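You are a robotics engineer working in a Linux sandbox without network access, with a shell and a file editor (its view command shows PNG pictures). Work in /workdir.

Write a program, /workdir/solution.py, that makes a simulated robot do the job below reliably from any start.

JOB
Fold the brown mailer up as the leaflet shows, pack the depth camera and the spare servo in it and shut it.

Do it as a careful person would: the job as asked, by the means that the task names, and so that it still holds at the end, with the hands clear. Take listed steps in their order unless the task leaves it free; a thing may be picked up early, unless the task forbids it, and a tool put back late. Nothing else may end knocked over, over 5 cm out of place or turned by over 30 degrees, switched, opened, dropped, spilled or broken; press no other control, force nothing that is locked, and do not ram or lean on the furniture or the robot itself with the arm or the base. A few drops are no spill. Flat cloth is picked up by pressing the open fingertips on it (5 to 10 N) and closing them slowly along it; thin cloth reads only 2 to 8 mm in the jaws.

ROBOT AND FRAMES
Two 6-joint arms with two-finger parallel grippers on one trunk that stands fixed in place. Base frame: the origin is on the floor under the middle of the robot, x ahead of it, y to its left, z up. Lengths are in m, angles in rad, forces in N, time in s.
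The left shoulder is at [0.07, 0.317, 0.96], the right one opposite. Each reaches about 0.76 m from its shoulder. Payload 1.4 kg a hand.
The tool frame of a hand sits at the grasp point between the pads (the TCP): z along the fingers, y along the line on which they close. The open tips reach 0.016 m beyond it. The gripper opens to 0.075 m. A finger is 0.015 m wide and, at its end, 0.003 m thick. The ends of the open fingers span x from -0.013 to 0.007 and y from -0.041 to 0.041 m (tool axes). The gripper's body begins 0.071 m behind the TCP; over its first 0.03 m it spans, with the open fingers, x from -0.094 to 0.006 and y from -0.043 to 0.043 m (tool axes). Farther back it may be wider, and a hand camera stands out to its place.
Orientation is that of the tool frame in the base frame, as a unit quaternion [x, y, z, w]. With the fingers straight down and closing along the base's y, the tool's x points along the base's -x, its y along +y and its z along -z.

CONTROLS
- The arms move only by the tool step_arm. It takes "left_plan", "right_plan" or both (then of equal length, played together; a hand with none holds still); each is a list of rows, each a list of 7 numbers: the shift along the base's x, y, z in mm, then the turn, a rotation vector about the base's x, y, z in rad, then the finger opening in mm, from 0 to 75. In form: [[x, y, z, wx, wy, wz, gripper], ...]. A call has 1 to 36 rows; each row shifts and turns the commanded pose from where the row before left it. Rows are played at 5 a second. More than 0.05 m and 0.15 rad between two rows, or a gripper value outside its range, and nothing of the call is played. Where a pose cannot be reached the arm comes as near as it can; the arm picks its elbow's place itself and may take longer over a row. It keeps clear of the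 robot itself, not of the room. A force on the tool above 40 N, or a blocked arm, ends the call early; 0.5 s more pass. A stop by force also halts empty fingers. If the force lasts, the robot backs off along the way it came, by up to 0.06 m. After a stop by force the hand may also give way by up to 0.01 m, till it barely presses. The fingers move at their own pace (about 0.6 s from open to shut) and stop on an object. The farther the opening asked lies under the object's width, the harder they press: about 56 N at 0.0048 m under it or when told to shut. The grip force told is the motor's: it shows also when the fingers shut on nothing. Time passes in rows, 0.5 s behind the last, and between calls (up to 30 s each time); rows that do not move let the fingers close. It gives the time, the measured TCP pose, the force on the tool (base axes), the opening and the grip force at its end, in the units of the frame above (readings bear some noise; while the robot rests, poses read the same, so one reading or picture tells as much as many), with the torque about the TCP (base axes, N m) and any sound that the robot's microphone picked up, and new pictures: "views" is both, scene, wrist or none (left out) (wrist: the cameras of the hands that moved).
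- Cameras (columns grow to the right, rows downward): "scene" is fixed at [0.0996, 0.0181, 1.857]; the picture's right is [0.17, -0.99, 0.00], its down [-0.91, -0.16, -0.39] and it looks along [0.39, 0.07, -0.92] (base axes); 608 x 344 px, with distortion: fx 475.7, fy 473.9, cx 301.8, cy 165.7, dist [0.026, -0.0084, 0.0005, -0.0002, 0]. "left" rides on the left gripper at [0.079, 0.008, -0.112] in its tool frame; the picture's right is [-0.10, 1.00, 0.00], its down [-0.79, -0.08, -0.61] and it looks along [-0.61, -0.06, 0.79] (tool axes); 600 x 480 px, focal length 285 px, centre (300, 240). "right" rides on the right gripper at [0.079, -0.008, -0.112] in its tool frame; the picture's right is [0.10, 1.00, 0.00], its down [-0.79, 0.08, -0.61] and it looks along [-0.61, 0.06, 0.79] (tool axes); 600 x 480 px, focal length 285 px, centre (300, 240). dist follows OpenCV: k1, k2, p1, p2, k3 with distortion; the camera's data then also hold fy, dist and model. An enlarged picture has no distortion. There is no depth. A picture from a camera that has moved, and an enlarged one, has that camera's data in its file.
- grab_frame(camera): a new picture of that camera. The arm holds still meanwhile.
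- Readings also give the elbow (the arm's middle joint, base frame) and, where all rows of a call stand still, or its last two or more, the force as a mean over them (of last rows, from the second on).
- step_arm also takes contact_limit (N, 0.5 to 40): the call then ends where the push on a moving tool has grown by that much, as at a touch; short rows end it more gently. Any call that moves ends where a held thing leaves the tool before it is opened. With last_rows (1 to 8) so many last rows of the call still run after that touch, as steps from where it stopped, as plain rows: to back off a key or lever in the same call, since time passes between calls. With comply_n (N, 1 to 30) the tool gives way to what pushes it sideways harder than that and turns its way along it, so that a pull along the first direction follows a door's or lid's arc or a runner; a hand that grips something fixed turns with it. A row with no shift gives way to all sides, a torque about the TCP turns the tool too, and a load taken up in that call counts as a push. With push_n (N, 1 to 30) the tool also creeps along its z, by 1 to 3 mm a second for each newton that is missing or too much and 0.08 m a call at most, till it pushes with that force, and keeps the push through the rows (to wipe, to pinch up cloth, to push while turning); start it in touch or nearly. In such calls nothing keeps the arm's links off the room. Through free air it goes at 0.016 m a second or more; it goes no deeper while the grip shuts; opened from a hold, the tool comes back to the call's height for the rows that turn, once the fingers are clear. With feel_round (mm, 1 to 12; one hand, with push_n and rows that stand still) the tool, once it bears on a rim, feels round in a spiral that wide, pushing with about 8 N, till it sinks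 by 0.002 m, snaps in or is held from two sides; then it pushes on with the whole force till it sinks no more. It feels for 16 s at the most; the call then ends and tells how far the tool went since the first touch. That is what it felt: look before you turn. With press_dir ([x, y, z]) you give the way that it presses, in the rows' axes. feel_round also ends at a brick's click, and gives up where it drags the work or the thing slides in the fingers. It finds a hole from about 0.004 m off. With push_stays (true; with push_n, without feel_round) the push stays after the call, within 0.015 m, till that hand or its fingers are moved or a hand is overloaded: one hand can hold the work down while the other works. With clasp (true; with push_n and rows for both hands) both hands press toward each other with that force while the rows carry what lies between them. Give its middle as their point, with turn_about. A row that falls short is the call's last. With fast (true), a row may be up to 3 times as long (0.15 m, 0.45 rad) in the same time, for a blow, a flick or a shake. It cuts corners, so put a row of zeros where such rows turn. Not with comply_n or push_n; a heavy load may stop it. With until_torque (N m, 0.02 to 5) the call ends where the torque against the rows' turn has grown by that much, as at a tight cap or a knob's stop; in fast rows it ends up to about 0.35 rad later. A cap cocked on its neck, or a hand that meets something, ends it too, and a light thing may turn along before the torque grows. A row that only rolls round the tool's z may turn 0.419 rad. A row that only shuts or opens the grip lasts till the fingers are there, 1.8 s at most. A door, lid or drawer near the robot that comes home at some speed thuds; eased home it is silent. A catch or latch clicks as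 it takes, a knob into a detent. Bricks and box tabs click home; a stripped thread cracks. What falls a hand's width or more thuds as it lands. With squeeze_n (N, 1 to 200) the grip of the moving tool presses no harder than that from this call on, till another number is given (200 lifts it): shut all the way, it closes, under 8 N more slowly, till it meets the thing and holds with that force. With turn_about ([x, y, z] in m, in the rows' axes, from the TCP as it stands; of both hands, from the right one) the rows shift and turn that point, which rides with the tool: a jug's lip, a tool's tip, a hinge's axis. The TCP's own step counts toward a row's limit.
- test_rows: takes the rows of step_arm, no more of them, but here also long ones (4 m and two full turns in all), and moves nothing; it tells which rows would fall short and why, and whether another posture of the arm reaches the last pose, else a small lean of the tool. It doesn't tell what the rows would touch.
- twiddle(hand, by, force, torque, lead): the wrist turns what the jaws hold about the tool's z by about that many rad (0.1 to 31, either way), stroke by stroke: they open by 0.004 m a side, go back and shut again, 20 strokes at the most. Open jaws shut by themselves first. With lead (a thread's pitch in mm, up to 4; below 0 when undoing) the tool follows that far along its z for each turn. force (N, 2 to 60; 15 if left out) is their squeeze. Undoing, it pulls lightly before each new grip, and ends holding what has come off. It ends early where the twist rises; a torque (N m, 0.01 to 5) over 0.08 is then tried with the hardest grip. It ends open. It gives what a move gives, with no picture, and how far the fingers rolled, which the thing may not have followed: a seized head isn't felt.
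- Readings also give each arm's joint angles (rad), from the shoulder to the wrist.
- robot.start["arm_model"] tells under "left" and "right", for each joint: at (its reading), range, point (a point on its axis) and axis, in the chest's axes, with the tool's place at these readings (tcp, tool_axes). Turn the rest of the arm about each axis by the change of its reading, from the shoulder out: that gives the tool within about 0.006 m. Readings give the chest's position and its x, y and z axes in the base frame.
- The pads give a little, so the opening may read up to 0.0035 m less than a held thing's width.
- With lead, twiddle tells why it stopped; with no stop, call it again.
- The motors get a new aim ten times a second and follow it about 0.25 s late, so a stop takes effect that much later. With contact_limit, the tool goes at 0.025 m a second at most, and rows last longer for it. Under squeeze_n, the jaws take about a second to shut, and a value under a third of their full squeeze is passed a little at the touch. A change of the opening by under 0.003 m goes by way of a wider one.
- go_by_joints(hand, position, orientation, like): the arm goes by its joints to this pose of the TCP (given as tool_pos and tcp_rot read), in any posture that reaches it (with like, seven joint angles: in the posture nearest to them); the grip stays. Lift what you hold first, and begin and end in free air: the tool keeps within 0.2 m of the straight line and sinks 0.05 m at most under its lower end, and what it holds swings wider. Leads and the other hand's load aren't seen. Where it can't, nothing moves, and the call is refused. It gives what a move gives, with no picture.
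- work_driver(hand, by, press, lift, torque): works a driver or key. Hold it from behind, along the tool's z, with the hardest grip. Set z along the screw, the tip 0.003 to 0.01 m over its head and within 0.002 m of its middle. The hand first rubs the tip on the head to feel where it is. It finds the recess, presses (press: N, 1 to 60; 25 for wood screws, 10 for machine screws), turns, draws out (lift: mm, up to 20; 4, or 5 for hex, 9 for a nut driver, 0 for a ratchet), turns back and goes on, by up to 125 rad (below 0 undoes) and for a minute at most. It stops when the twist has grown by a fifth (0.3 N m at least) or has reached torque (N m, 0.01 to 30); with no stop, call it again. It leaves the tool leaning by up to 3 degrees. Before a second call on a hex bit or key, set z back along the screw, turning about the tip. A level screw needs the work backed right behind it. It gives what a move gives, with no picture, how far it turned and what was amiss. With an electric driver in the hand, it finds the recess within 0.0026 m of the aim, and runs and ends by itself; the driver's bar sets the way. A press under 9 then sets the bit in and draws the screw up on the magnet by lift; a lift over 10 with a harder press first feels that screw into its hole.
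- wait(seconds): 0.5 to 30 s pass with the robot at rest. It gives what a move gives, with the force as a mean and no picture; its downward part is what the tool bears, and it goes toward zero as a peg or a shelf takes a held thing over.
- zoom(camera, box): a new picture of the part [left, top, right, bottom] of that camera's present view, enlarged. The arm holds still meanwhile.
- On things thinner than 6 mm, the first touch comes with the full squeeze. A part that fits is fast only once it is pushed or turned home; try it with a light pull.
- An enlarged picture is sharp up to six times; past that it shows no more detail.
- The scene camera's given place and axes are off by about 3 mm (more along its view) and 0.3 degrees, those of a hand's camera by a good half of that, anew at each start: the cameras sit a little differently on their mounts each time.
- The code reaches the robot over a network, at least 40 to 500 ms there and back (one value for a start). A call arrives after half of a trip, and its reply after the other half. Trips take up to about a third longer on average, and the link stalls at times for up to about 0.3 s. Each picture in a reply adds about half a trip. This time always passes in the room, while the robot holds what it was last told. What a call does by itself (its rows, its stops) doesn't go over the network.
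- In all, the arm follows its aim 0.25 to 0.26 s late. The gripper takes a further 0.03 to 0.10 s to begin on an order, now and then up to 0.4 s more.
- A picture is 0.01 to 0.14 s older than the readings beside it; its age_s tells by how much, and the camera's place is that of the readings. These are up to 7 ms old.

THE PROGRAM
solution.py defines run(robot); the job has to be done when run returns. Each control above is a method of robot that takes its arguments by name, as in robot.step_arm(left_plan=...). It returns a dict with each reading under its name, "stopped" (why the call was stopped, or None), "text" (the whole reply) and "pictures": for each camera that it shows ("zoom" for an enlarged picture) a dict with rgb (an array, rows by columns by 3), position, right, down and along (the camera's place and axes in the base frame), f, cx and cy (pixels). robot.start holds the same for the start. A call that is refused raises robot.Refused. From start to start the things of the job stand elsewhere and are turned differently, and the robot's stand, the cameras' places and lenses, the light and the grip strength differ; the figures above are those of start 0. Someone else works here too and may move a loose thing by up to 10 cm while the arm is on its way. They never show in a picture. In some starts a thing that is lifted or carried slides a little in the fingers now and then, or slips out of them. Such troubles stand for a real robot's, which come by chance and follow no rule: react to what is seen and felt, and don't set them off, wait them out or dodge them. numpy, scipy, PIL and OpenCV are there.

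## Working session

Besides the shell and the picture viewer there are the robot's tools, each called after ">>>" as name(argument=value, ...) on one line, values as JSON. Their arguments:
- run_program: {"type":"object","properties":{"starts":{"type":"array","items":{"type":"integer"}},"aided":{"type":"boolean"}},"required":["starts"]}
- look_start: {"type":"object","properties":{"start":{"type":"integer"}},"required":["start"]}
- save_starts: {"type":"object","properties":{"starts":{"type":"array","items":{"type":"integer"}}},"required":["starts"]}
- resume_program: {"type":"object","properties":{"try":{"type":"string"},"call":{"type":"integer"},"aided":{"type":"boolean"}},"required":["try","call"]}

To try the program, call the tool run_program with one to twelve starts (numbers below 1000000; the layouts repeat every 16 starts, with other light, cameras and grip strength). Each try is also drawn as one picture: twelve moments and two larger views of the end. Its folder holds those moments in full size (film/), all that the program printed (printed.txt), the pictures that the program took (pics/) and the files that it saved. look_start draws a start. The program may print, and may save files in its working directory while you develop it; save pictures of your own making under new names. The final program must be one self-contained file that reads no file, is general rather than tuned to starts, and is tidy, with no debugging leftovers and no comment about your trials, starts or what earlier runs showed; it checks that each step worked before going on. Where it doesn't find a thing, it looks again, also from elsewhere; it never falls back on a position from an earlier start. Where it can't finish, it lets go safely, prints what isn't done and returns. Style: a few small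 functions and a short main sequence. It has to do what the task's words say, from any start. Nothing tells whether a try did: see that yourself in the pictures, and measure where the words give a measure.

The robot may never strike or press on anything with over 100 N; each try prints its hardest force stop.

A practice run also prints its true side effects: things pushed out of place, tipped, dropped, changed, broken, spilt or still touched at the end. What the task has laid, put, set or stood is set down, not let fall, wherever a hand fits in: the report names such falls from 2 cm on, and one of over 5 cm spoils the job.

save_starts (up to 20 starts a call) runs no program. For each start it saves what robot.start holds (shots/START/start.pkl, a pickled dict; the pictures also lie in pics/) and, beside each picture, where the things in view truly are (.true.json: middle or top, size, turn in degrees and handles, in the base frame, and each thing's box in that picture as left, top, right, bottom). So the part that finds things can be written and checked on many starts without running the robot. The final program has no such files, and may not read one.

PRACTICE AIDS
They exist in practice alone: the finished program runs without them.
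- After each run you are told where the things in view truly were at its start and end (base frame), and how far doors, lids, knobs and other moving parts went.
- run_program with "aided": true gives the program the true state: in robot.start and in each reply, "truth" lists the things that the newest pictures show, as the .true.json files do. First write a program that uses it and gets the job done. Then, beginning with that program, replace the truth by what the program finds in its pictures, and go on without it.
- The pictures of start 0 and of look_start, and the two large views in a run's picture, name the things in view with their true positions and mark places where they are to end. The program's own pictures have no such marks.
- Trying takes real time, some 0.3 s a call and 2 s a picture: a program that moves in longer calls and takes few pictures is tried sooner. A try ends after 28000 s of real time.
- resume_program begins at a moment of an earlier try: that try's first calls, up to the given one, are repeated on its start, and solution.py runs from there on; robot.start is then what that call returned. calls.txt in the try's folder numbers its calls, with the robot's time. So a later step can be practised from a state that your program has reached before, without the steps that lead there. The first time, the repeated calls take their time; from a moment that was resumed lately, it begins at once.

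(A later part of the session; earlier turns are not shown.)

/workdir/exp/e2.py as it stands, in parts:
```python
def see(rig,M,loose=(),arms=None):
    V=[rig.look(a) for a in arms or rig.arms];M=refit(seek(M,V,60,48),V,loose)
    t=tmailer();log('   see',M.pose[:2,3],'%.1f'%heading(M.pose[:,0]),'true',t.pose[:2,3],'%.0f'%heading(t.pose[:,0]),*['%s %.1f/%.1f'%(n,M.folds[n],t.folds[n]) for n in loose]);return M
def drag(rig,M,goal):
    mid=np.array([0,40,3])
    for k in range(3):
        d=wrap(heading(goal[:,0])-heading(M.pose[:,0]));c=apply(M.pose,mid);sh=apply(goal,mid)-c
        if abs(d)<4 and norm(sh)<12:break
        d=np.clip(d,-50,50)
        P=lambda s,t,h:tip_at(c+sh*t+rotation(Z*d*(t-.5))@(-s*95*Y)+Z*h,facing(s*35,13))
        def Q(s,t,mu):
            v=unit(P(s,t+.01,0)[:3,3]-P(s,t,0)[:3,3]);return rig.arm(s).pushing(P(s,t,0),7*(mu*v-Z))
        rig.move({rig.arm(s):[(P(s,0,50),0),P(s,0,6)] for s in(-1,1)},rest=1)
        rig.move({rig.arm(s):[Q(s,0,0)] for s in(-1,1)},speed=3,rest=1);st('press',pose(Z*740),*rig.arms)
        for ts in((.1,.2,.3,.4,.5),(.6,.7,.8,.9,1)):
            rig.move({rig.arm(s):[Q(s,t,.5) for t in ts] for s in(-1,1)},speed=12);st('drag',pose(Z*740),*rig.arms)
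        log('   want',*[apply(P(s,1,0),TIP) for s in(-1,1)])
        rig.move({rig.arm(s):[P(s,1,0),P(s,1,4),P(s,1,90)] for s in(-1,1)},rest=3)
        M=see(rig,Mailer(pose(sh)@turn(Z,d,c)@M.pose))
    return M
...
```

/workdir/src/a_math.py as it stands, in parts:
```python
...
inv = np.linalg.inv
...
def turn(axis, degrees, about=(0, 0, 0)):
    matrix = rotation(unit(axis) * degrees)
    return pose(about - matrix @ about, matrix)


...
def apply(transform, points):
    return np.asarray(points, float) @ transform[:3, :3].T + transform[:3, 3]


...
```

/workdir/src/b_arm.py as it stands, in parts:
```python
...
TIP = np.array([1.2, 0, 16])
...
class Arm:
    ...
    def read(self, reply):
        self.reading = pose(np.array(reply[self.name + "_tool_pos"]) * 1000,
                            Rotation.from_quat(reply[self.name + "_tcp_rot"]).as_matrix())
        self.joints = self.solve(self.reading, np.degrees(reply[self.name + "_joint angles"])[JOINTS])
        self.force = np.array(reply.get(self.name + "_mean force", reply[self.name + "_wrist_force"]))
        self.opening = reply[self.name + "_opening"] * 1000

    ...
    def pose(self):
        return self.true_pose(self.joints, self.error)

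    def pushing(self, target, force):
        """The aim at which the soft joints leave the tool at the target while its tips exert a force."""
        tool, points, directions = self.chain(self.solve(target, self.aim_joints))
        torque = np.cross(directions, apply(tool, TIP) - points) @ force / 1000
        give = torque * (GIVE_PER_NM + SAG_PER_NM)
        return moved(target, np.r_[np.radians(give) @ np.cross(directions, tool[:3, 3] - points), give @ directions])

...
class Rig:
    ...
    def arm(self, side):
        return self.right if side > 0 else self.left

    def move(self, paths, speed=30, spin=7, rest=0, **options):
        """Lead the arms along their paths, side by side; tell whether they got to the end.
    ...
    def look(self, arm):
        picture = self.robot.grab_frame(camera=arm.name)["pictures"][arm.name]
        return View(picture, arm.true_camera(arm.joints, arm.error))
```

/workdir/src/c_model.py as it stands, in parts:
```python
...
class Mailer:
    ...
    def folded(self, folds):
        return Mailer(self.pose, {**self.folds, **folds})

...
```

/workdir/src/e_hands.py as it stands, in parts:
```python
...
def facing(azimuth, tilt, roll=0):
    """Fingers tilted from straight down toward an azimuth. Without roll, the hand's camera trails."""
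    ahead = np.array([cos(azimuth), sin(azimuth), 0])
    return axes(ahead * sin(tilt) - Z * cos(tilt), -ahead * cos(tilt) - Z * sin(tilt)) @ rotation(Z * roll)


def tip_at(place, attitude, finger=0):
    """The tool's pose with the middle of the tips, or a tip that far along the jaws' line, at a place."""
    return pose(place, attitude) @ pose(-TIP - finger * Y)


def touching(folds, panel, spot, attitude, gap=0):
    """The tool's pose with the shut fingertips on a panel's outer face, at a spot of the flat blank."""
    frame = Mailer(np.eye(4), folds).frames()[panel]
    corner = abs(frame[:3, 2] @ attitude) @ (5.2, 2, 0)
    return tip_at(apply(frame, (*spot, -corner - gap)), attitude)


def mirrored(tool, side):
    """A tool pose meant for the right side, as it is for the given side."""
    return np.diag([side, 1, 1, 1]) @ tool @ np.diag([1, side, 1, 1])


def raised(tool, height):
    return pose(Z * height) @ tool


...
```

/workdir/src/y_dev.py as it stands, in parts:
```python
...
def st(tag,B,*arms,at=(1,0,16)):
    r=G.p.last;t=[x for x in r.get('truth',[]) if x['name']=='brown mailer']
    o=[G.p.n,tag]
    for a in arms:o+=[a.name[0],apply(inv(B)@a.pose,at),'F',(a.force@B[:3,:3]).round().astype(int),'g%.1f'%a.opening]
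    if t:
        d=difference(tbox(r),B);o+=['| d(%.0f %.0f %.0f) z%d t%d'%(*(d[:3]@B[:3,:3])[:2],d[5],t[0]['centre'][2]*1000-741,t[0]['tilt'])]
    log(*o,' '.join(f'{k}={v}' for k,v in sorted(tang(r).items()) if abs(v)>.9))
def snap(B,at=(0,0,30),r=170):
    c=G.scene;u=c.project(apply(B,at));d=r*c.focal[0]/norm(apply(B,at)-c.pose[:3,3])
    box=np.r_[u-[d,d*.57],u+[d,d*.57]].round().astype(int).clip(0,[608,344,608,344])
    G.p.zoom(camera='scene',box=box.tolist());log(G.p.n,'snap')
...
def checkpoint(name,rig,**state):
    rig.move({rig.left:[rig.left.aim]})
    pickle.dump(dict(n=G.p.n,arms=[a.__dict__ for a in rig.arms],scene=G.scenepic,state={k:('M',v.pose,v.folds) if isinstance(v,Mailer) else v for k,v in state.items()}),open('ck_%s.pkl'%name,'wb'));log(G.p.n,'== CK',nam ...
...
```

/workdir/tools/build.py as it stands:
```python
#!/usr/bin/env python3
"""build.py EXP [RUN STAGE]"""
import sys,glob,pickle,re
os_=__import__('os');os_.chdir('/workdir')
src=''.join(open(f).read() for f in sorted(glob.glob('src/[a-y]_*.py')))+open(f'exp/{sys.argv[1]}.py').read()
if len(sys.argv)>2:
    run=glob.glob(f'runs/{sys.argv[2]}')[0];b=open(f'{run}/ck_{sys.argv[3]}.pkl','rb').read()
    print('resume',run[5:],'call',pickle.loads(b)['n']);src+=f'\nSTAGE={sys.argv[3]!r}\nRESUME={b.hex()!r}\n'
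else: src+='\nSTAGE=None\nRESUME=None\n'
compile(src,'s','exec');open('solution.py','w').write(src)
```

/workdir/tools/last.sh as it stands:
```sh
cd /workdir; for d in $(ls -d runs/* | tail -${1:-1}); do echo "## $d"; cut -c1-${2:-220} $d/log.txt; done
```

```bash
cd /workdir && python3 - <<'E'
s=open('src/b_arm.py').read()
s=s.replace("def pushing(self, target, force):","def pushing(self, target, force, finger=0):").replace("apply(tool, TIP) - points","apply(tool, TIP + finger * Y) - points")
open('src/b_arm.py','w').write(s)
s=open('exp/e2.py').read()
a=s.index("def drag")
open('src/y_dev.py','a').write(s[:a])
E
cat > exp/e3.py <<'E'
def pinch(rig,M,side,near,c,d,width,sq,press,top=40,lean=5):
    a=rig.arm(side);R=facing(180,lean);s=-np.sign(R[:,1]@d);B=M.pose
    def P(h,roll,g,F=0):
        p=np.array([*c,3+h]);return a.pushing(B@mirrored(turn(np.cross(d,Z),roll,p)@tip_at(p,R,s*g/2),near),-F*Z,near*s*g/2)
    def S(t): st(t+' A%s'%apply(inv(B)@a.pose,(1,near*s*a.opening/2,16)),B,a,at=(1,-near*s*a.opening/2,16))
    rig.move({a:[(P(60,-2,74),74),P(5,-2,74)]},rest=2);snap(B)
    rig.move({a:[P(-2,-2.5,74)]},speed=3,rest=2);S('touch')
    rig.move({a:[(P(-2,-2.5,width),width-1)]},rest=4,squeeze_n=sq);S('close')
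    rig.move({a:[P(-1,-2.8,width,press)]},speed=3,rest=1);S('press')
    rig.move({a:[(a.aim,45)]},rest=3);S('sq')
    for rr in((1,4,8,12),(16,20,25),(30,35,top)):
        rig.move({a:[P(-1,r,width,press) for r in rr]},rest=0);S('roll%d'%rr[-1])
    rig.move({a:[(a.aim,75)]},rest=2)
    rig.move({a:[P(0,top,70),P(10,top,70),P(70,10,75)]},speed=15,rest=3,squeeze_n=200);S('up')
def experiment(rig,stage,B=None,M=None):
    near=1;L,R=rig.arms
    if stage=='pinched':
        pinch(rig,M,-near,near,(-22,-44),-Y,67.8,12,20)
        rig.move({rig.arm(s):[(tip_at([350,-s*230+40,860],facing(s*70,15)),0)] for s in(-1,1)},rest=3);M=see(rig,M.folded({'front':15}),['front'])
        checkpoint('p2',rig,M=M)
    B=M.pose;A=facing(270,57,90);Hd=B@tip_at((0,15,4),facing(90,45,-90))
    rig.move({L:[raised(Hd,60),raised(Hd,4)],R:[B@tip_at((0,285,50),A),B@tip_at((0,280,3.5),A)]},rest=2);snap(B,(0,60,60),260)
    rig.move({L:[Hd,L.pushing(Hd,-12*Z)],R:[B@tip_at((0,270,3.5),A),B@tip_at((0,252,3.5),A)]},speed=5,rest=2);st('in',B,L,R)
    f=lambda th:{'back':th,'flap':17+min(th,12)*.4,'lid':min(th*.8,10)}
    for th in(5,15,30,45,60,75,90,100):
        rig.move({R:[B@touching(f(t),'flap',(0,253),A) for t in(th-5,th)]},speed=15);st('b%d'%th,B,R)
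    rig.move({R:[B@touching({'back':t,'flap':17},'flap',(0,253),A,g) for t,g in((100,0),(90,0),(80,0),(70,0),(60,0),(50,3),(40,8))]},speed=25,rest=2);st('rel',B,L,R);snap(B,(0,60,60),260)
    checkpoint('b1',rig,M=M)
E
python3 tools/build.py e3 018_start11 pinched
```

```text
resume 018_start11 call 83
```

>>> resume_program(try="018_start11", call=83, aided=true)

```text
start 11: the program ran to its end; ended at 188 s after 29 calls; force stops 0; side effects: mailer is still touched; picture: runs/019_start11/film.png
truly, at the start (base frame, m): brown mailer middle [0.416, -0.017, 0.741], turned -96.0 degrees; depth camera middle [0.358, -0.314, 0.749], turned -64.0 degrees; brown mailer inside top [0.42, -0.017, 0.743], turned -96.0 degrees; spare servo middle [0.383, 0.296, 0.75], turned 124.0 degrees; brown mailer left front ear middle [0.347, 0.094, 0.741], turned to -0.0 degrees (shut 90.0, open 0.0); brown mailer left outer wall middle [0.429, 0.097, 0.741], turned to -0.0 degrees (shut 90.0, open 0.0); brown mailer front wall middle [0.335, -0.008, 0.741], turned to 0.0 degrees (shut 90.0, open 0.0); brown mailer left wall top middle [0.432, 0.13, 0.741], turned to -0.0 degrees (shut 90.0, open 0.0); brown mailer left inner wall middle [0.436, 0.163, 0.741], turned to -0.0 degrees (shut 90.0, open 0.0); brown mailer right front ear middle [0.325, -0.11, 0.741], turned to -0.0 degrees (shut 90.0, open 0.0); brown mailer left back ear middle [0.508, 0.076, 0.741], turned to 0.0 degrees (shut 90.0, open 0.0); brown mailer right outer wall middle [0.404, -0.13, 0.741], turned to -0.0 degrees (shut 90.0, open 0.0); brown mailer right wall top middle [0.4, -0.164, 0.741], turned to -0.0 degrees (shut 90.0, open 0.0); brown mailer back wall middle [0.498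, -0.026, 0.741], turned to -0.0 degrees (shut 90.0, open 0.0); brown mailer right inner wall middle [0.397, -0.196, 0.741], turned to -0.0 degrees (shut 90.0, open 0.0); brown mailer right back ear middle [0.485, -0.127, 0.741], turned to 0.0 degrees (shut 90.0, open 0.0)
truly, at the end (base frame, m): brown mailer middle [0.372, 0.083, 0.741], turned -167.0 degrees; depth camera middle [0.358, -0.314, 0.749], turned -64.0 degrees; brown mailer inside top [0.373, 0.079, 0.743], turned -167.0 degrees; spare servo middle [0.383, 0.296, 0.75], turned 124.0 degrees; brown mailer tuck flap middle [0.412, -0.091, 0.878], turned to 18.9 degrees (shut 90.0, open 0.0); brown mailer back wall middle [0.389, 0.011, 0.763], turned to 43.7 degrees (shut 90.0, open 0.0); brown mailer front wall middle [0.354, 0.161, 0.749], turned to 14.9 degrees (shut 90.0, open 0.0); brown mailer lid middle [0.402, -0.045, 0.819], turned to 0.9 degrees (shut 90.0, open 0.0); brown mailer left outer wall middle [0.484, 0.108, 0.741], turned to 0.0 degrees (shut 90.0, open 0.0); brown mailer right outer wall middle [0.261, 0.057, 0.741], turned to -0.1 degrees (shut 90.0, open 0.0); brown mailer left back ear middle [0.488, 0.035, 0.762], turned to 0.3 degrees (shut 90.0, open 0.0); brown mailer left front ear middle [0.455, 0.183, 0.749], turned to 0.1 degrees (shut 90.0, open 0.0); brown mailer right back ear middle [0.289, -0.011, 0.762], turned to 0.5 degrees (shut 90.0, open 0.0); brown mailer right front ear middle [0.255, 0.137, 0.749], turned to 0.0 degrees (shut 90.0, open 0.0); brown mailer left lid wing middle [0.493, -0.024, 0.819], turned to 0.3 degrees (shut 90.0, open 0.0); brown mailer right lid wing middle [0.31, -0.066, 0.819], turned to 0.4 degrees (shut 90.0, open 0.0)
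truly, parts that move: brown mailer left front ear turns from 90 (shut) to 0 (open) degrees: -0 at the start, -0 to 0.1 on the way, 0.1 at the end; brown mailer left outer wall turns from 90 (shut) to 0 (open) degrees: -0 at the start, -0 to 0.1 on the way, 0 at the end; brown mailer front wall turns from 90 (shut) to 0 (open) degrees: 0 at the start, 0 to 42.2 on the way, 14.9 at the end; brown mailer left wall top turns from 90 (shut) to 0 (open) degrees: -0 at the start, -0 to 0.1 on the way, 0.1 at the end; brown mailer left inner wall turns from 90 (shut) to 0 (open) degrees: -0 at the start, -0 to -0 on the way, -0 at the end; brown mailer right front ear turns from 90 (shut) to 0 (open) degrees: -0 at the start, -0 to 0.1 on the way, 0 at the end; brown mailer left back ear turns from 90 (shut) to 0 (open) degrees: 0 at the start, 0 to 0.3 on the way, 0.3 at the end; brown mailer right outer wall turns from 90 (shut) to 0 (open) degrees: -0 at the start, -0.2 to -0 on the way, -0.1 at the end
```

```bash
/workdir/tools/last.sh
```

```text
## runs/019_start11
85 snap
86 touch A[-20.9 -44.8   2.5] l [ -21.1 -119.2   -0.7] F [0 0 4] g74.5 | d(-0 0 -0) z1 t0 flap=16.7
87 close A[-22.6 -41.9   3.1] l [ -22.8 -113.4   -0.4] F [ 2 -1  3] g71.6 | d(-0 0 -0) z1 t0 flap=16.7
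88 press A[-19.8 -50.   -2.8] l [ -19.9 -116.5   -4.5] F [ 1  3 29] g66.6 | d(-1 -1 -0) z1 t0 flap=16.7
89 sq A[-19.3 -52.5  -2.8] l [ -19.4 -115.6   -4.4] F [-1  1 28] g63.1 | d(-1 -2 -0) z1 t0 flap=16.7
90 roll12 A[-19.3 -49.5  -1.2] l [ -19.7 -110.6   11.9] F [-2 -2 25] g62.5 | d(-1 -2 -0) z0 t0 F=14.9 flap=16.7
91 roll25 A[-21.  -51.5   0. ] l [ -21.4 -103.7   24.8] F [-1  0 23] g57.8 | d(0 -2 -0) z1 t0 F=27.6 flap=16.7
92 roll40 A[-20.8 -49.2  -0.4] l [-21.1 -93.5  36.6] F [-3  1 20] g57.7 | d(0 -2 -0) z1 t0 F=42.2 flap=16.7
94 up A[-21.5 -46.9  71.4] l [ -20.9 -120.2   84.9] F [-4  3 -1] g74.6 | d(1 0 -0) z1 t0 F=14.9 flap=16.7
   see [372.5  84.5] -167.1 true [372.  84.] -167 front 14.7/14.9
98 == CK p2 t=164
100 snap
101 in l [ 1.3 12.1  0.5] F [ 1 -4 16] g0.0 r [  3.2 252.4   2.4] F [-5  5 -2] g0.0 | d(1 1 0) z0 t0 F=14.9 flap=16.8
102 b5 r [  0.2 249.6  32.8] F [-5  3 -4] g0.0 | d(1 1 0) z0 t0 B=4.7 F=14.9 flap=18.7 lid=3.8
103 b15 r [  0.2 234.1  79.7] F [-6  4 -3] g0.0 | d(1 1 0) z0 t0 B=12.3 F=14.9 flap=22.4 lid=9.9
104 b30 r [  1.  206.3 123.7] F [-6  5 -2] g0.0 | d(1 1 0) z0 t0 B=25.0 F=14.9 flap=23.9 lid=12.7
105 b45 r [  1.8 167.3 158.8] F [-3  3 -2] g0.0 | d(1 1 0) z0 t0 B=40.5 F=14.9 flap=24.2 lid=12.7
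106 b60 r [  2.  120.  184.6] F [-7  3  0] g0.0 | d(1 1 0) z0 t0 B=56.3 F=14.9 flap=24.6 lid=12.7
107 b75 r [  3.4  67.  198. ] F [-1  2 -3] g0.0 | d(1 1 0) z0 t0 B=72.9 F=14.9 flap=24.5 lid=11.5
108 b90 r [  4.3  14.6 198.6] F [6 2 0] g0.0 | d(1 1 0) z0 t0 B=88.3 F=14.9 flap=24.2 lid=10.3
109 b100 r [  4.1 -18.8 190.3] F [8 2 0] g0.0 | d(1 1 0) z0 t0 B=98.7 F=14.9 flap=24.0 lid=9.7
110 rel l [ 1.3 12.5  0.6] F [ 0 -4 14] g0.0 r [ -0.6 205.  134.4] F [ 6 -2  1] g0.0 | d(1 1 0) z0 t0 B=43.7 F=14.9 flap=18.9
111 snap
112 == CK b1 t=188
end t=188
```

```bash
cd /workdir && cat > exp/e4.py <<'E'
def experiment(rig,stage,B=None,M=None):
    L,R=rig.arms;B=M.pose
    Hd=B@tip_at((0,-10,4),facing(90,47,-90));H0=B@tip_at((0,15,4),facing(90,45,-90))
    P=lambda t,g=0:B@touching({'back':t},'lid',(0,125),facing(270,np.interp(t,[45,90,130,170],[82,55,35,25]),90),g)
    rig.move({L:[H0,raised(H0,10)]},speed=8)
    for top,t0 in((160,45),(174,80)):
        rig.move({L:[raised(Hd,30),raised(Hd,4)],R:[P(t0,8)@pose(-Z*70),P(t0,8)]},rest=1)
        rig.move({L:[Hd,L.pushing(Hd,-14*Z)]},speed=5,rest=1);st('in',B,L,R)
        for ts in(range(t0,100,10),(105,115,128)):
            rig.move({R:[P(t,-3) for t in ts]},speed=15);st('b%d'%ts[-1],B,R)
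        snap(B,(0,0,60),220)
        rig.move({L:[Hd,pose(B[:3,:3]@(0,-10,5))@Hd,pose(B[:3,:3]@(0,-110,35))@Hd,pose(B[:3,:3]@(0,-200,40))@Hd]},speed=20);st('off',B,R)
        for ts in((135,142,150),(155,top)):
            rig.move({R:[P(t) for t in ts]},speed=10,rest=1);st('b%d'%ts[-1],B,R)
        rig.move({R:[P(t) for t in range(top-10,110,-10)]+[P(105,3),P(90,8),P(70,10)]},speed=20,rest=2);st('rel',B,R)
        rig.robot.wait(seconds=8);st('wait',B,R)
    rig.look(L);snap(B,(0,0,60),220)
    checkpoint('b2',rig,M=M)
E
python3 tools/build.py e4 019_start11 b1
```

```text
resume 019_start11 call 112
```

>>> resume_program(try="019_start11", call=112, aided=true)

```text
start 11: the program ran to its end; ended at 244 s after 24 calls; force stops 0; side effects: none; picture: runs/020_start11/film.png
truly, at the start (base frame, m): brown mailer middle [0.416, -0.017, 0.741], turned -96.0 degrees; depth camera middle [0.358, -0.314, 0.749], turned -64.0 degrees; brown mailer inside top [0.42, -0.017, 0.743], turned -96.0 degrees; spare servo middle [0.383, 0.296, 0.75], turned 124.0 degrees; brown mailer left front ear middle [0.347, 0.094, 0.741], turned to -0.0 degrees (shut 90.0, open 0.0); brown mailer left outer wall middle [0.429, 0.097, 0.741], turned to -0.0 degrees (shut 90.0, open 0.0); brown mailer front wall middle [0.335, -0.008, 0.741], turned to 0.0 degrees (shut 90.0, open 0.0); brown mailer left wall top middle [0.432, 0.13, 0.741], turned to -0.0 degrees (shut 90.0, open 0.0); brown mailer left inner wall middle [0.436, 0.163, 0.741], turned to -0.0 degrees (shut 90.0, open 0.0); brown mailer right front ear middle [0.325, -0.11, 0.741], turned to -0.0 degrees (shut 90.0, open 0.0); brown mailer left back ear middle [0.508, 0.076, 0.741],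 turned to 0.0 degrees (shut 90.0, open 0.0); brown mailer right outer wall middle [0.404, -0.13, 0.741], turned to -0.0 degrees (shut 90.0, open 0.0); brown mailer right wall top middle [0.4, -0.164, 0.741], turned to -0.0 degrees (shut 90.0, open 0.0); brown mailer back wall middle [0.498, -0.026, 0.741], turned to -0.0 degrees (shut 90.0, open 0.0); brown mailer right inner wall middle [0.397, -0.196, 0.741], turned to -0.0 degrees (shut 90.0, open 0.0); brown mailer right back ear middle [0.485, -0.127, 0.741], turned to 0.0 degrees (shut 90.0, open 0.0)
truly, at the end (base frame, m): brown mailer middle [0.358, 0.135, 0.742], turned -169.0 degrees; depth camera middle [0.358, -0.314, 0.749], turned -64.0 degrees; brown mailer inside top [0.359, 0.131, 0.743], turned -169.0 degrees; spare servo middle [0.383, 0.296, 0.75], turned 124.0 degrees; brown mailer lid middle [0.372, 0.065, 0.851], turned to 1.3 degrees (shut 90.0, open 0.0); brown mailer front wall middle [0.342, 0.214, 0.749], turned to 14.9 degrees (shut 90.0, open 0.0); brown mailer back wall middle [0.369, 0.079, 0.772], turned to 79.0 degrees (shut 90.0, open 0.0); brown mailer left lid wing middle [0.464, 0.083, 0.851], turned to 0.2 degrees (shut 90.0, open 0.0); brown mailer right lid wing middle [0.279, 0.046, 0.851], turned to 0.4 degrees (shut 90.0, open 0.0); brown mailer tuck flap middle [0.373, 0.06, 0.926], turned to 18.3 degrees (shut 90.0, open 0.0); brown mailer left front ear middle [0.443, 0.233, 0.749], turned to 0.1 degrees (shut 90.0, open 0.0); brown mailer left back ear middle [0.47, 0.099, 0.77], turned to -0.6 degrees (shut 90.0, open 0.0); brown mailer right front ear middle [0.242, 0.193, 0.749], turned to 0.0 degrees (shut 90.0, open 0.0); brown mailer right back ear middle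 [0.269, 0.058, 0.77], turned to -0.6 degrees (shut 90.0, open 0.0); brown mailer left outer wall middle [0.47, 0.157, 0.742], turned to -0.0 degrees (shut 90.0, open 0.0); brown mailer right outer wall middle [0.246, 0.112, 0.741], turned to -1.3 degrees (shut 90.0, open 0.0)
truly, parts that move: brown mailer left front ear turns from 90 (shut) to 0 (open) degrees: -0 at the start, -0 to 0.1 on the way, 0.1 at the end; brown mailer left outer wall turns from 90 (shut) to 0 (open) degrees: -0 at the start, -0 to 0.1 on the way, -0 at the end; brown mailer front wall turns from 90 (shut) to 0 (open) degrees: 0 at the start, 0 to 42.2 on the way, 14.9 at the end; brown mailer left wall top turns from 90 (shut) to 0 (open) degrees: -0 at the start, -0 to 0.1 on the way, 0 at the end; brown mailer left inner wall turns from 90 (shut) to 0 (open) degrees: -0 at the start, -0 to -0 on the way, -0 at the end; brown mailer right front ear turns from 90 (shut) to 0 (open) degrees: -0 at the start, -0 to 0.1 on the way, 0 at the end; brown mailer left back ear turns from 90 (shut) to 0 (open) degrees: 0 at the start, -11.2 to 0.3 on the way, -0.6 at the end; brown mailer right outer wall turns from 90 (shut) to 0 (open) degrees: -0 at the start, -1.8 to -0 on the way, -1.3 at the end
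```

```bash
/workdir/tools/last.sh
```

```text
## runs/020_start11
115 in l [  2.5 -11.    0.7] F [ 1 -3 16] g0.0 r [  0.6 110.1  42.4] F [-4  1 -4] g0.0 | d(0 3 0) z0 t0 B=43.4 F=14.9 flap=18.9
116 b95 r [ 0.4 42.5 77. ] F [-1  1 -1] g0.0 | d(0 3 0) z0 t0 B=98.1 F=14.9 flap=18.7 lid=1.1
117 b128 r [-0.8  3.1 64.9] F [7 3 2] g0.0 | d(0 3 0) z0 t0 B=127.6 F=14.9 flap=18.6 lid=1.9
118 snap
119 off r [-0.7  2.9 64.5] F [5 3 3] g0.0 | d(0 3 0) z0 t0 B=127.8 F=14.9 flap=18.6 lid=1.9
120 b150 r [ -0.6 -17.   50.3] F [5 3 7] g0.0 | d(0 -6 -1) z0 t0 B=139.0 F=14.9 LB=-4.4 RB=-4.2 Ro=-1.8 flap=18.6 lid=8.3
121 b160 r [ -0.  -25.4  43.7] F [ 3  4 11] g0.0 | d(0 -10 -1) z0 t0 B=142.8 F=14.9 LB=-11.2 RB=-11.2 Ro=-1.5 flap=18.6 lid=15.3
122 rel r [ 0.4 88.6 67.3] F [1 0 2] g0.0 | d(2 -13 -1) z0 t0 B=78.1 F=14.9 Ro=-1.1 flap=18.5 lid=2.1
123 wait r [ 0.4 88.6 67.3] F [1 0 2] g0.0 | d(2 -13 -1) z0 t0 B=78.1 F=14.9 Ro=-1.1 flap=18.5 lid=2.1
125 in l [  4.3 -11.4   0.3] F [ 1 -3 16] g0.0 r [ 1.3 72.2 76.5] F [1 1 3] g0.0 | d(2 -13 -1) z0 t0 B=77.7 F=14.9 Ro=-1.1 flap=18.5 lid=2.1
126 b90 r [ 2.  49.3 76.5] F [-1  1 -3] g0.0 | d(2 -13 -1) z0 t0 B=82.5 F=14.9 Ro=-1.1 flap=18.5 lid=2.1
127 b128 r [-0.6  2.5 64.7] F [7 3 1] g0.0 | d(2 -13 -1) z0 t0 B=118.7 F=14.9 Ro=-1.1 flap=18.5 lid=2.1
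128 snap
129 off r [-0.4  3.2 63.3] F [3 2 1] g0.0 | d(2 -16 -1) z0 t0 B=116.7 F=14.9 Ro=-1.1 flap=18.5 lid=2.1
130 b150 r [ -1.1 -15.3  44.5] F [6 3 4] g0.0 | d(1 -33 0) z0 t0 B=127.8 F=14.9 flap=18.4 lid=1.3
131 b174 r [  0.1 -30.3  28.7] F [ 5  7 14] g0.0 | d(2 -44 0) z0 t0 B=140.6 F=14.9 LB=-6.4 RB=-6.3 Ro=-1.5 flap=18.4 lid=1.6
132 rel r [ 0.6 88.6 66.9] F [3 0 3] g0.0 | d(3 -52 -2) z1 t0 B=79.0 F=14.9 Ro=-1.3 flap=18.3 lid=1.3
133 wait r [ 0.6 88.6 66.9] F [3 0 3] g0.0 | d(3 -52 -2) z1 t0 B=79.0 F=14.9 Ro=-1.3 flap=18.3 lid=1.3
135 snap
136 == CK b2 t=244
end t=244
```

```bash
cd /workdir && cat > exp/e5.py <<'E'
def experiment(rig,stage,B=None,M=None):
    L,R=rig.arms;B=M.pose@pose([0,2,0])
    Hd=B@tip_at((0,-15,4),facing(90,47,-90));H0=B@tip_at((0,13,4),facing(90,45,-90))
    P=lambda t,g=0,y=125:B@touching({'back':t},'lid',(0,y),facing(270,np.interp(t,[45,90,130,170],[82,55,35,25]),90),g)
    rig.move({L:[H0,raised(H0,10)]},speed=8)
    rig.move({L:[raised(Hd,10),raised(Hd,4)],R:[P(45,8)@pose(-Z*70),P(45,8)]},rest=1)
    rig.move({L:[Hd,L.pushing(Hd,-14*Z)]},speed=5,rest=1);st('in',B,L,R)
    for top,t0,w,y in((128,45,0,125),(128,60,20,106),(128,60,0,106),(128,60,0,106)):
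        rig.move({R:[P(t,-3 if t>t0 else 6,y) for t in [*range(t0,top,10),top]]},speed=15);st('b%d'%top,B,R)
        if w:rig.robot.wait(seconds=w);st('wait',B,R)
        rig.move({R:[P(t,0,y) for t in range(top-10,70,-10)]+[P(55,5,y)]},speed=20,rest=2);st('rel',B,R)
    rig.move({R:[P(t,-3,y) for t in [*range(60,top,10),132]]},speed=15)
    rig.move({L:[Hd,pose(B[:3,:3]@(0,-10,5))@Hd,pose(B[:3,:3]@(0,-110,35))@Hd,pose(B[:3,:3]@(0,-200,40))@Hd]},speed=20);st('off',B,R)
    for t,F in((140,6),(145,12),(150,18),(155,24)):
        rig.move({R:[R.pushing(P(t,0,y),-F*Z)]},speed=4,rest=1);st('b%d'%t,B,R)
    snap(B,(0,0,60),220)
    rig.move({R:[P(t,0,y) for t in range(140,70,-10)]+[P(55,5,y)]},speed=20,rest=2);st('rel',B,R)
    checkpoint('b2',rig,M=M)
E
python3 tools/build.py e5 019_start11 b1
```

```text
resume 019_start11 call 112
```

>>> resume_program(try="019_start11", call=112, aided=true)

```text
start 11: the program ran to its end; ended at 252 s after 21 calls; force stops 0; side effects: none; picture: runs/021_start11/film.png
truly, at the start (base frame, m): brown mailer middle [0.416, -0.017, 0.741], turned -96.0 degrees; depth camera middle [0.358, -0.314, 0.749], turned -64.0 degrees; brown mailer inside top [0.42, -0.017, 0.743], turned -96.0 degrees; spare servo middle [0.383, 0.296, 0.75], turned 124.0 degrees; brown mailer left front ear middle [0.347, 0.094, 0.741], turned to -0.0 degrees (shut 90.0, open 0.0); brown mailer left outer wall middle [0.429, 0.097, 0.741], turned to -0.0 degrees (shut 90.0, open 0.0); brown mailer front wall middle [0.335, -0.008, 0.741], turned to 0.0 degrees (shut 90.0, open 0.0); brown mailer left wall top middle [0.432, 0.13, 0.741], turned to -0.0 degrees (shut 90.0, open 0.0); brown mailer left inner wall middle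 [0.436, 0.163, 0.741], turned to -0.0 degrees (shut 90.0, open 0.0); brown mailer right front ear middle [0.325, -0.11, 0.741], turned to -0.0 degrees (shut 90.0, open 0.0); brown mailer left back ear middle [0.508, 0.076, 0.741], turned to 0.0 degrees (shut 90.0, open 0.0); brown mailer right outer wall middle [0.404, -0.13, 0.741], turned to -0.0 degrees (shut 90.0, open 0.0); brown mailer right wall top middle [0.4, -0.164, 0.741], turned to -0.0 degrees (shut 90.0, open 0.0); brown mailer back wall middle [0.498, -0.026, 0.741], turned to -0.0 degrees (shut 90.0, open 0.0); brown mailer right inner wall middle [0.397, -0.196, 0.741], turned to -0.0 degrees (shut 90.0, open 0.0); brown mailer right back ear middle [0.485, -0.127, 0.741], turned to 0.0 degrees (shut 90.0, open 0.0)
truly, at the end (base frame, m): brown mailer middle [0.371, 0.082, 0.741], turned -167.0 degrees; depth camera middle [0.358, -0.314, 0.749], turned -64.0 degrees; brown mailer inside top [0.372, 0.079, 0.743], turned -167.0 degrees; brown mailer back wall middle [0.383, 0.031, 0.772], turned to 87.2 degrees (shut 90.0, open 0.0); brown mailer lid middle [0.383, 0.028, 0.852], turned to 0.6 degrees (shut 90.0, open 0.0); brown mailer left back ear middle [0.483, 0.047, 0.77], turned to -17.4 degrees (shut 90.0, open 0.0); brown mailer right back ear middle [0.285, 0.002, 0.77], turned to -17.4 degrees (shut 90.0, open 0.0); brown mailer left lid wing middle [0.475, 0.049, 0.852], turned to 0.2 degrees (shut 90.0, open 0.0); brown mailer right lid wing middle [0.291, 0.007, 0.852], turned to 0.4 degrees (shut 90.0, open 0.0); brown mailer tuck flap middle [0.382, 0.033, 0.928], turned to 18.3 degrees (shut 90.0, open 0.0); brown mailer front wall middle [0.353, 0.161, 0.749], turned to 14.9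 degrees (shut 90.0, open 0.0); brown mailer left outer wall middle [0.482, 0.108, 0.742], turned to 0.1 degrees (shut 90.0, open 0.0); brown mailer right outer wall middle [0.26, 0.057, 0.741], turned to -0.5 degrees (shut 90.0, open 0.0); brown mailer left front ear middle [0.453, 0.183, 0.749], turned to 0.1 degrees (shut 90.0, open 0.0); brown mailer left wall top middle [0.515, 0.115, 0.742], turned to 0.1 degrees (shut 90.0, open 0.0); brown mailer right front ear middle [0.253, 0.137, 0.749], turned to 0.0 degrees (shut 90.0, open 0.0)
truly, parts that move: brown mailer left front ear turns from 90 (shut) to 0 (open) degrees: -0 at the start, -0 to 0.1 on the way, 0.1 at the end; brown mailer left outer wall turns from 90 (shut) to 0 (open) degrees: -0 at the start, -0 to 0.1 on the way, 0.1 at the end; brown mailer front wall turns from 90 (shut) to 0 (open) degrees: 0 at the start, 0 to 14.9 on the way, 14.9 at the end; brown mailer left wall top turns from 90 (shut) to 0 (open) degrees: -0 at the start, -0 to 0.1 on the way, 0.1 at the end; brown mailer left inner wall turns from 90 (shut) to 0 (open) degrees: -0 at the start, -0 to -0 on the way, -0 at the end; brown mailer right front ear turns from 90 (shut) to 0 (open) degrees: -0 at the start, -0 to -0 on the way, 0 at the end; brown mailer left back ear turns from 90 (shut) to 0 (open) degrees: 0 at the start, -35 to 0.3 on the way, -17.4 at the end; brown mailer right outer wall turns from 90 (shut) to 0 (open) degrees: -0 at the start, -0.6 to -0 on the way, -0.5 at the end
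```

```bash
/workdir/tools/last.sh
```

```text
## runs/021_start11
115 in l [  1.4 -15.9   0.7] F [-2 -3 16] g0.0 r [  0.9 110.5  42.2] F [-3  1 -4] g0.0 | d(0 1 0) z0 t0 B=43.5 F=14.9 flap=18.9
116 b128 r [ 0.8  2.1 64.9] F [7 3 2] g0.0 | d(0 1 0) z0 t0 B=127.0 F=14.9 flap=18.7 lid=1.9
117 rel r [-0.  99.4 57.3] F [ 4 -1  3] g0.0 | d(0 1 0) z0 t0 B=58.8 F=14.9 flap=18.5 lid=1.1
118 b128 r [-0.7 14.1 49.7] F [6 3 3] g0.0 | d(0 1 0) z0 t0 B=127.0 F=14.9 flap=18.5
119 wait r [-0.7 14.1 49.7] F [6 3 3] g0.0 | d(1 0 0) z0 t0 B=127.7 F=14.9 flap=18.5
120 rel r [ 0.  89.3 42.7] F [1 0 2] g0.0 | d(1 0 0) z0 t0 B=72.8 F=14.9 flap=18.4
121 b128 r [ 0.1 14.1 49.3] F [6 3 3] g0.0 | d(1 0 0) z0 t0 B=127.3 F=14.9 flap=18.4
122 rel r [-0.3 89.  42.6] F [0 0 2] g0.0 | d(1 0 0) z0 t0 B=72.8 F=14.9 flap=18.4
123 b128 r [-0.1 13.9 49.2] F [6 2 3] g0.0 | d(1 0 0) z0 t0 B=127.7 F=14.9 flap=18.4
124 rel r [-0.3 89.  42.1] F [3 0 3] g0.0 | d(1 0 0) z0 t0 B=72.8 F=14.9 flap=18.4
126 off r [ 0.6 11.2 46.5] F [4 2 4] g0.0 | d(1 0 0) z0 t0 B=131.4 F=14.9 flap=18.3
127 b140 r [ 0.9 12.1 36.9] F [5 3 6] g0.0 | d(1 0 0) z0 t0 B=136.9 F=14.9 LB=-2.1 RB=-2.0 flap=18.3
128 b145 r [ 1.7  9.6 30.8] F [-2  3 13] g0.0 | d(1 0 0) z0 t0 B=141.9 F=14.9 LB=-9.3 RB=-9.3 flap=18.3
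129 b150 r [ 3.3  7.1 25. ] F [-2  6 23] g0.0 | d(1 0 0) z0 t0 B=147.1 F=14.9 LB=-21.4 RB=-21.4 flap=18.3
130 b155 r [ 6.7  6.5 16.1] F [-4  6 29] g0.0 | d(1 0 0) z0 t0 B=151.3 F=14.9 LB=-33.9 RB=-33.9 flap=18.3
131 snap
132 rel r [ 0.8 88.4 43.1] F [4 0 3] g0.0 | d(2 0 0) z0 t0 B=87.2 F=14.9 LB=-17.4 RB=-17.4 flap=18.3
133 == CK b2 t=252
end t=252
```

```bash
cd /workdir && ls . src exp tools runs | head -120
```

```text
.:
calib.pkl
exp
old
pics
runs
shots
solution.py
src
start0
tools
v

exp:
cal.py
e1.py
e2.py
e3.py
e4.py
e5.py

runs:
002_start0
003_start1
004_start1
005_start1
006_start1
007_start1
008_start1
010_start11
011_start11
012_start11
013_start1
013_start11
013_start13
013_start5
014_start11
014_start13
015_start13
016_start13
017_start11
018_start11
019_start11
020_start11
021_start11

src:
a_math.py
b_arm.py
c_model.py
d_vision.py
e_hands.py
y_dev.py

tools:
build.py
calib.py
calib2.py
last.sh
lib.py
mont.py
p1.py
p2.py
plan.py
rect.py
t1.py
t2.py
top.py
```

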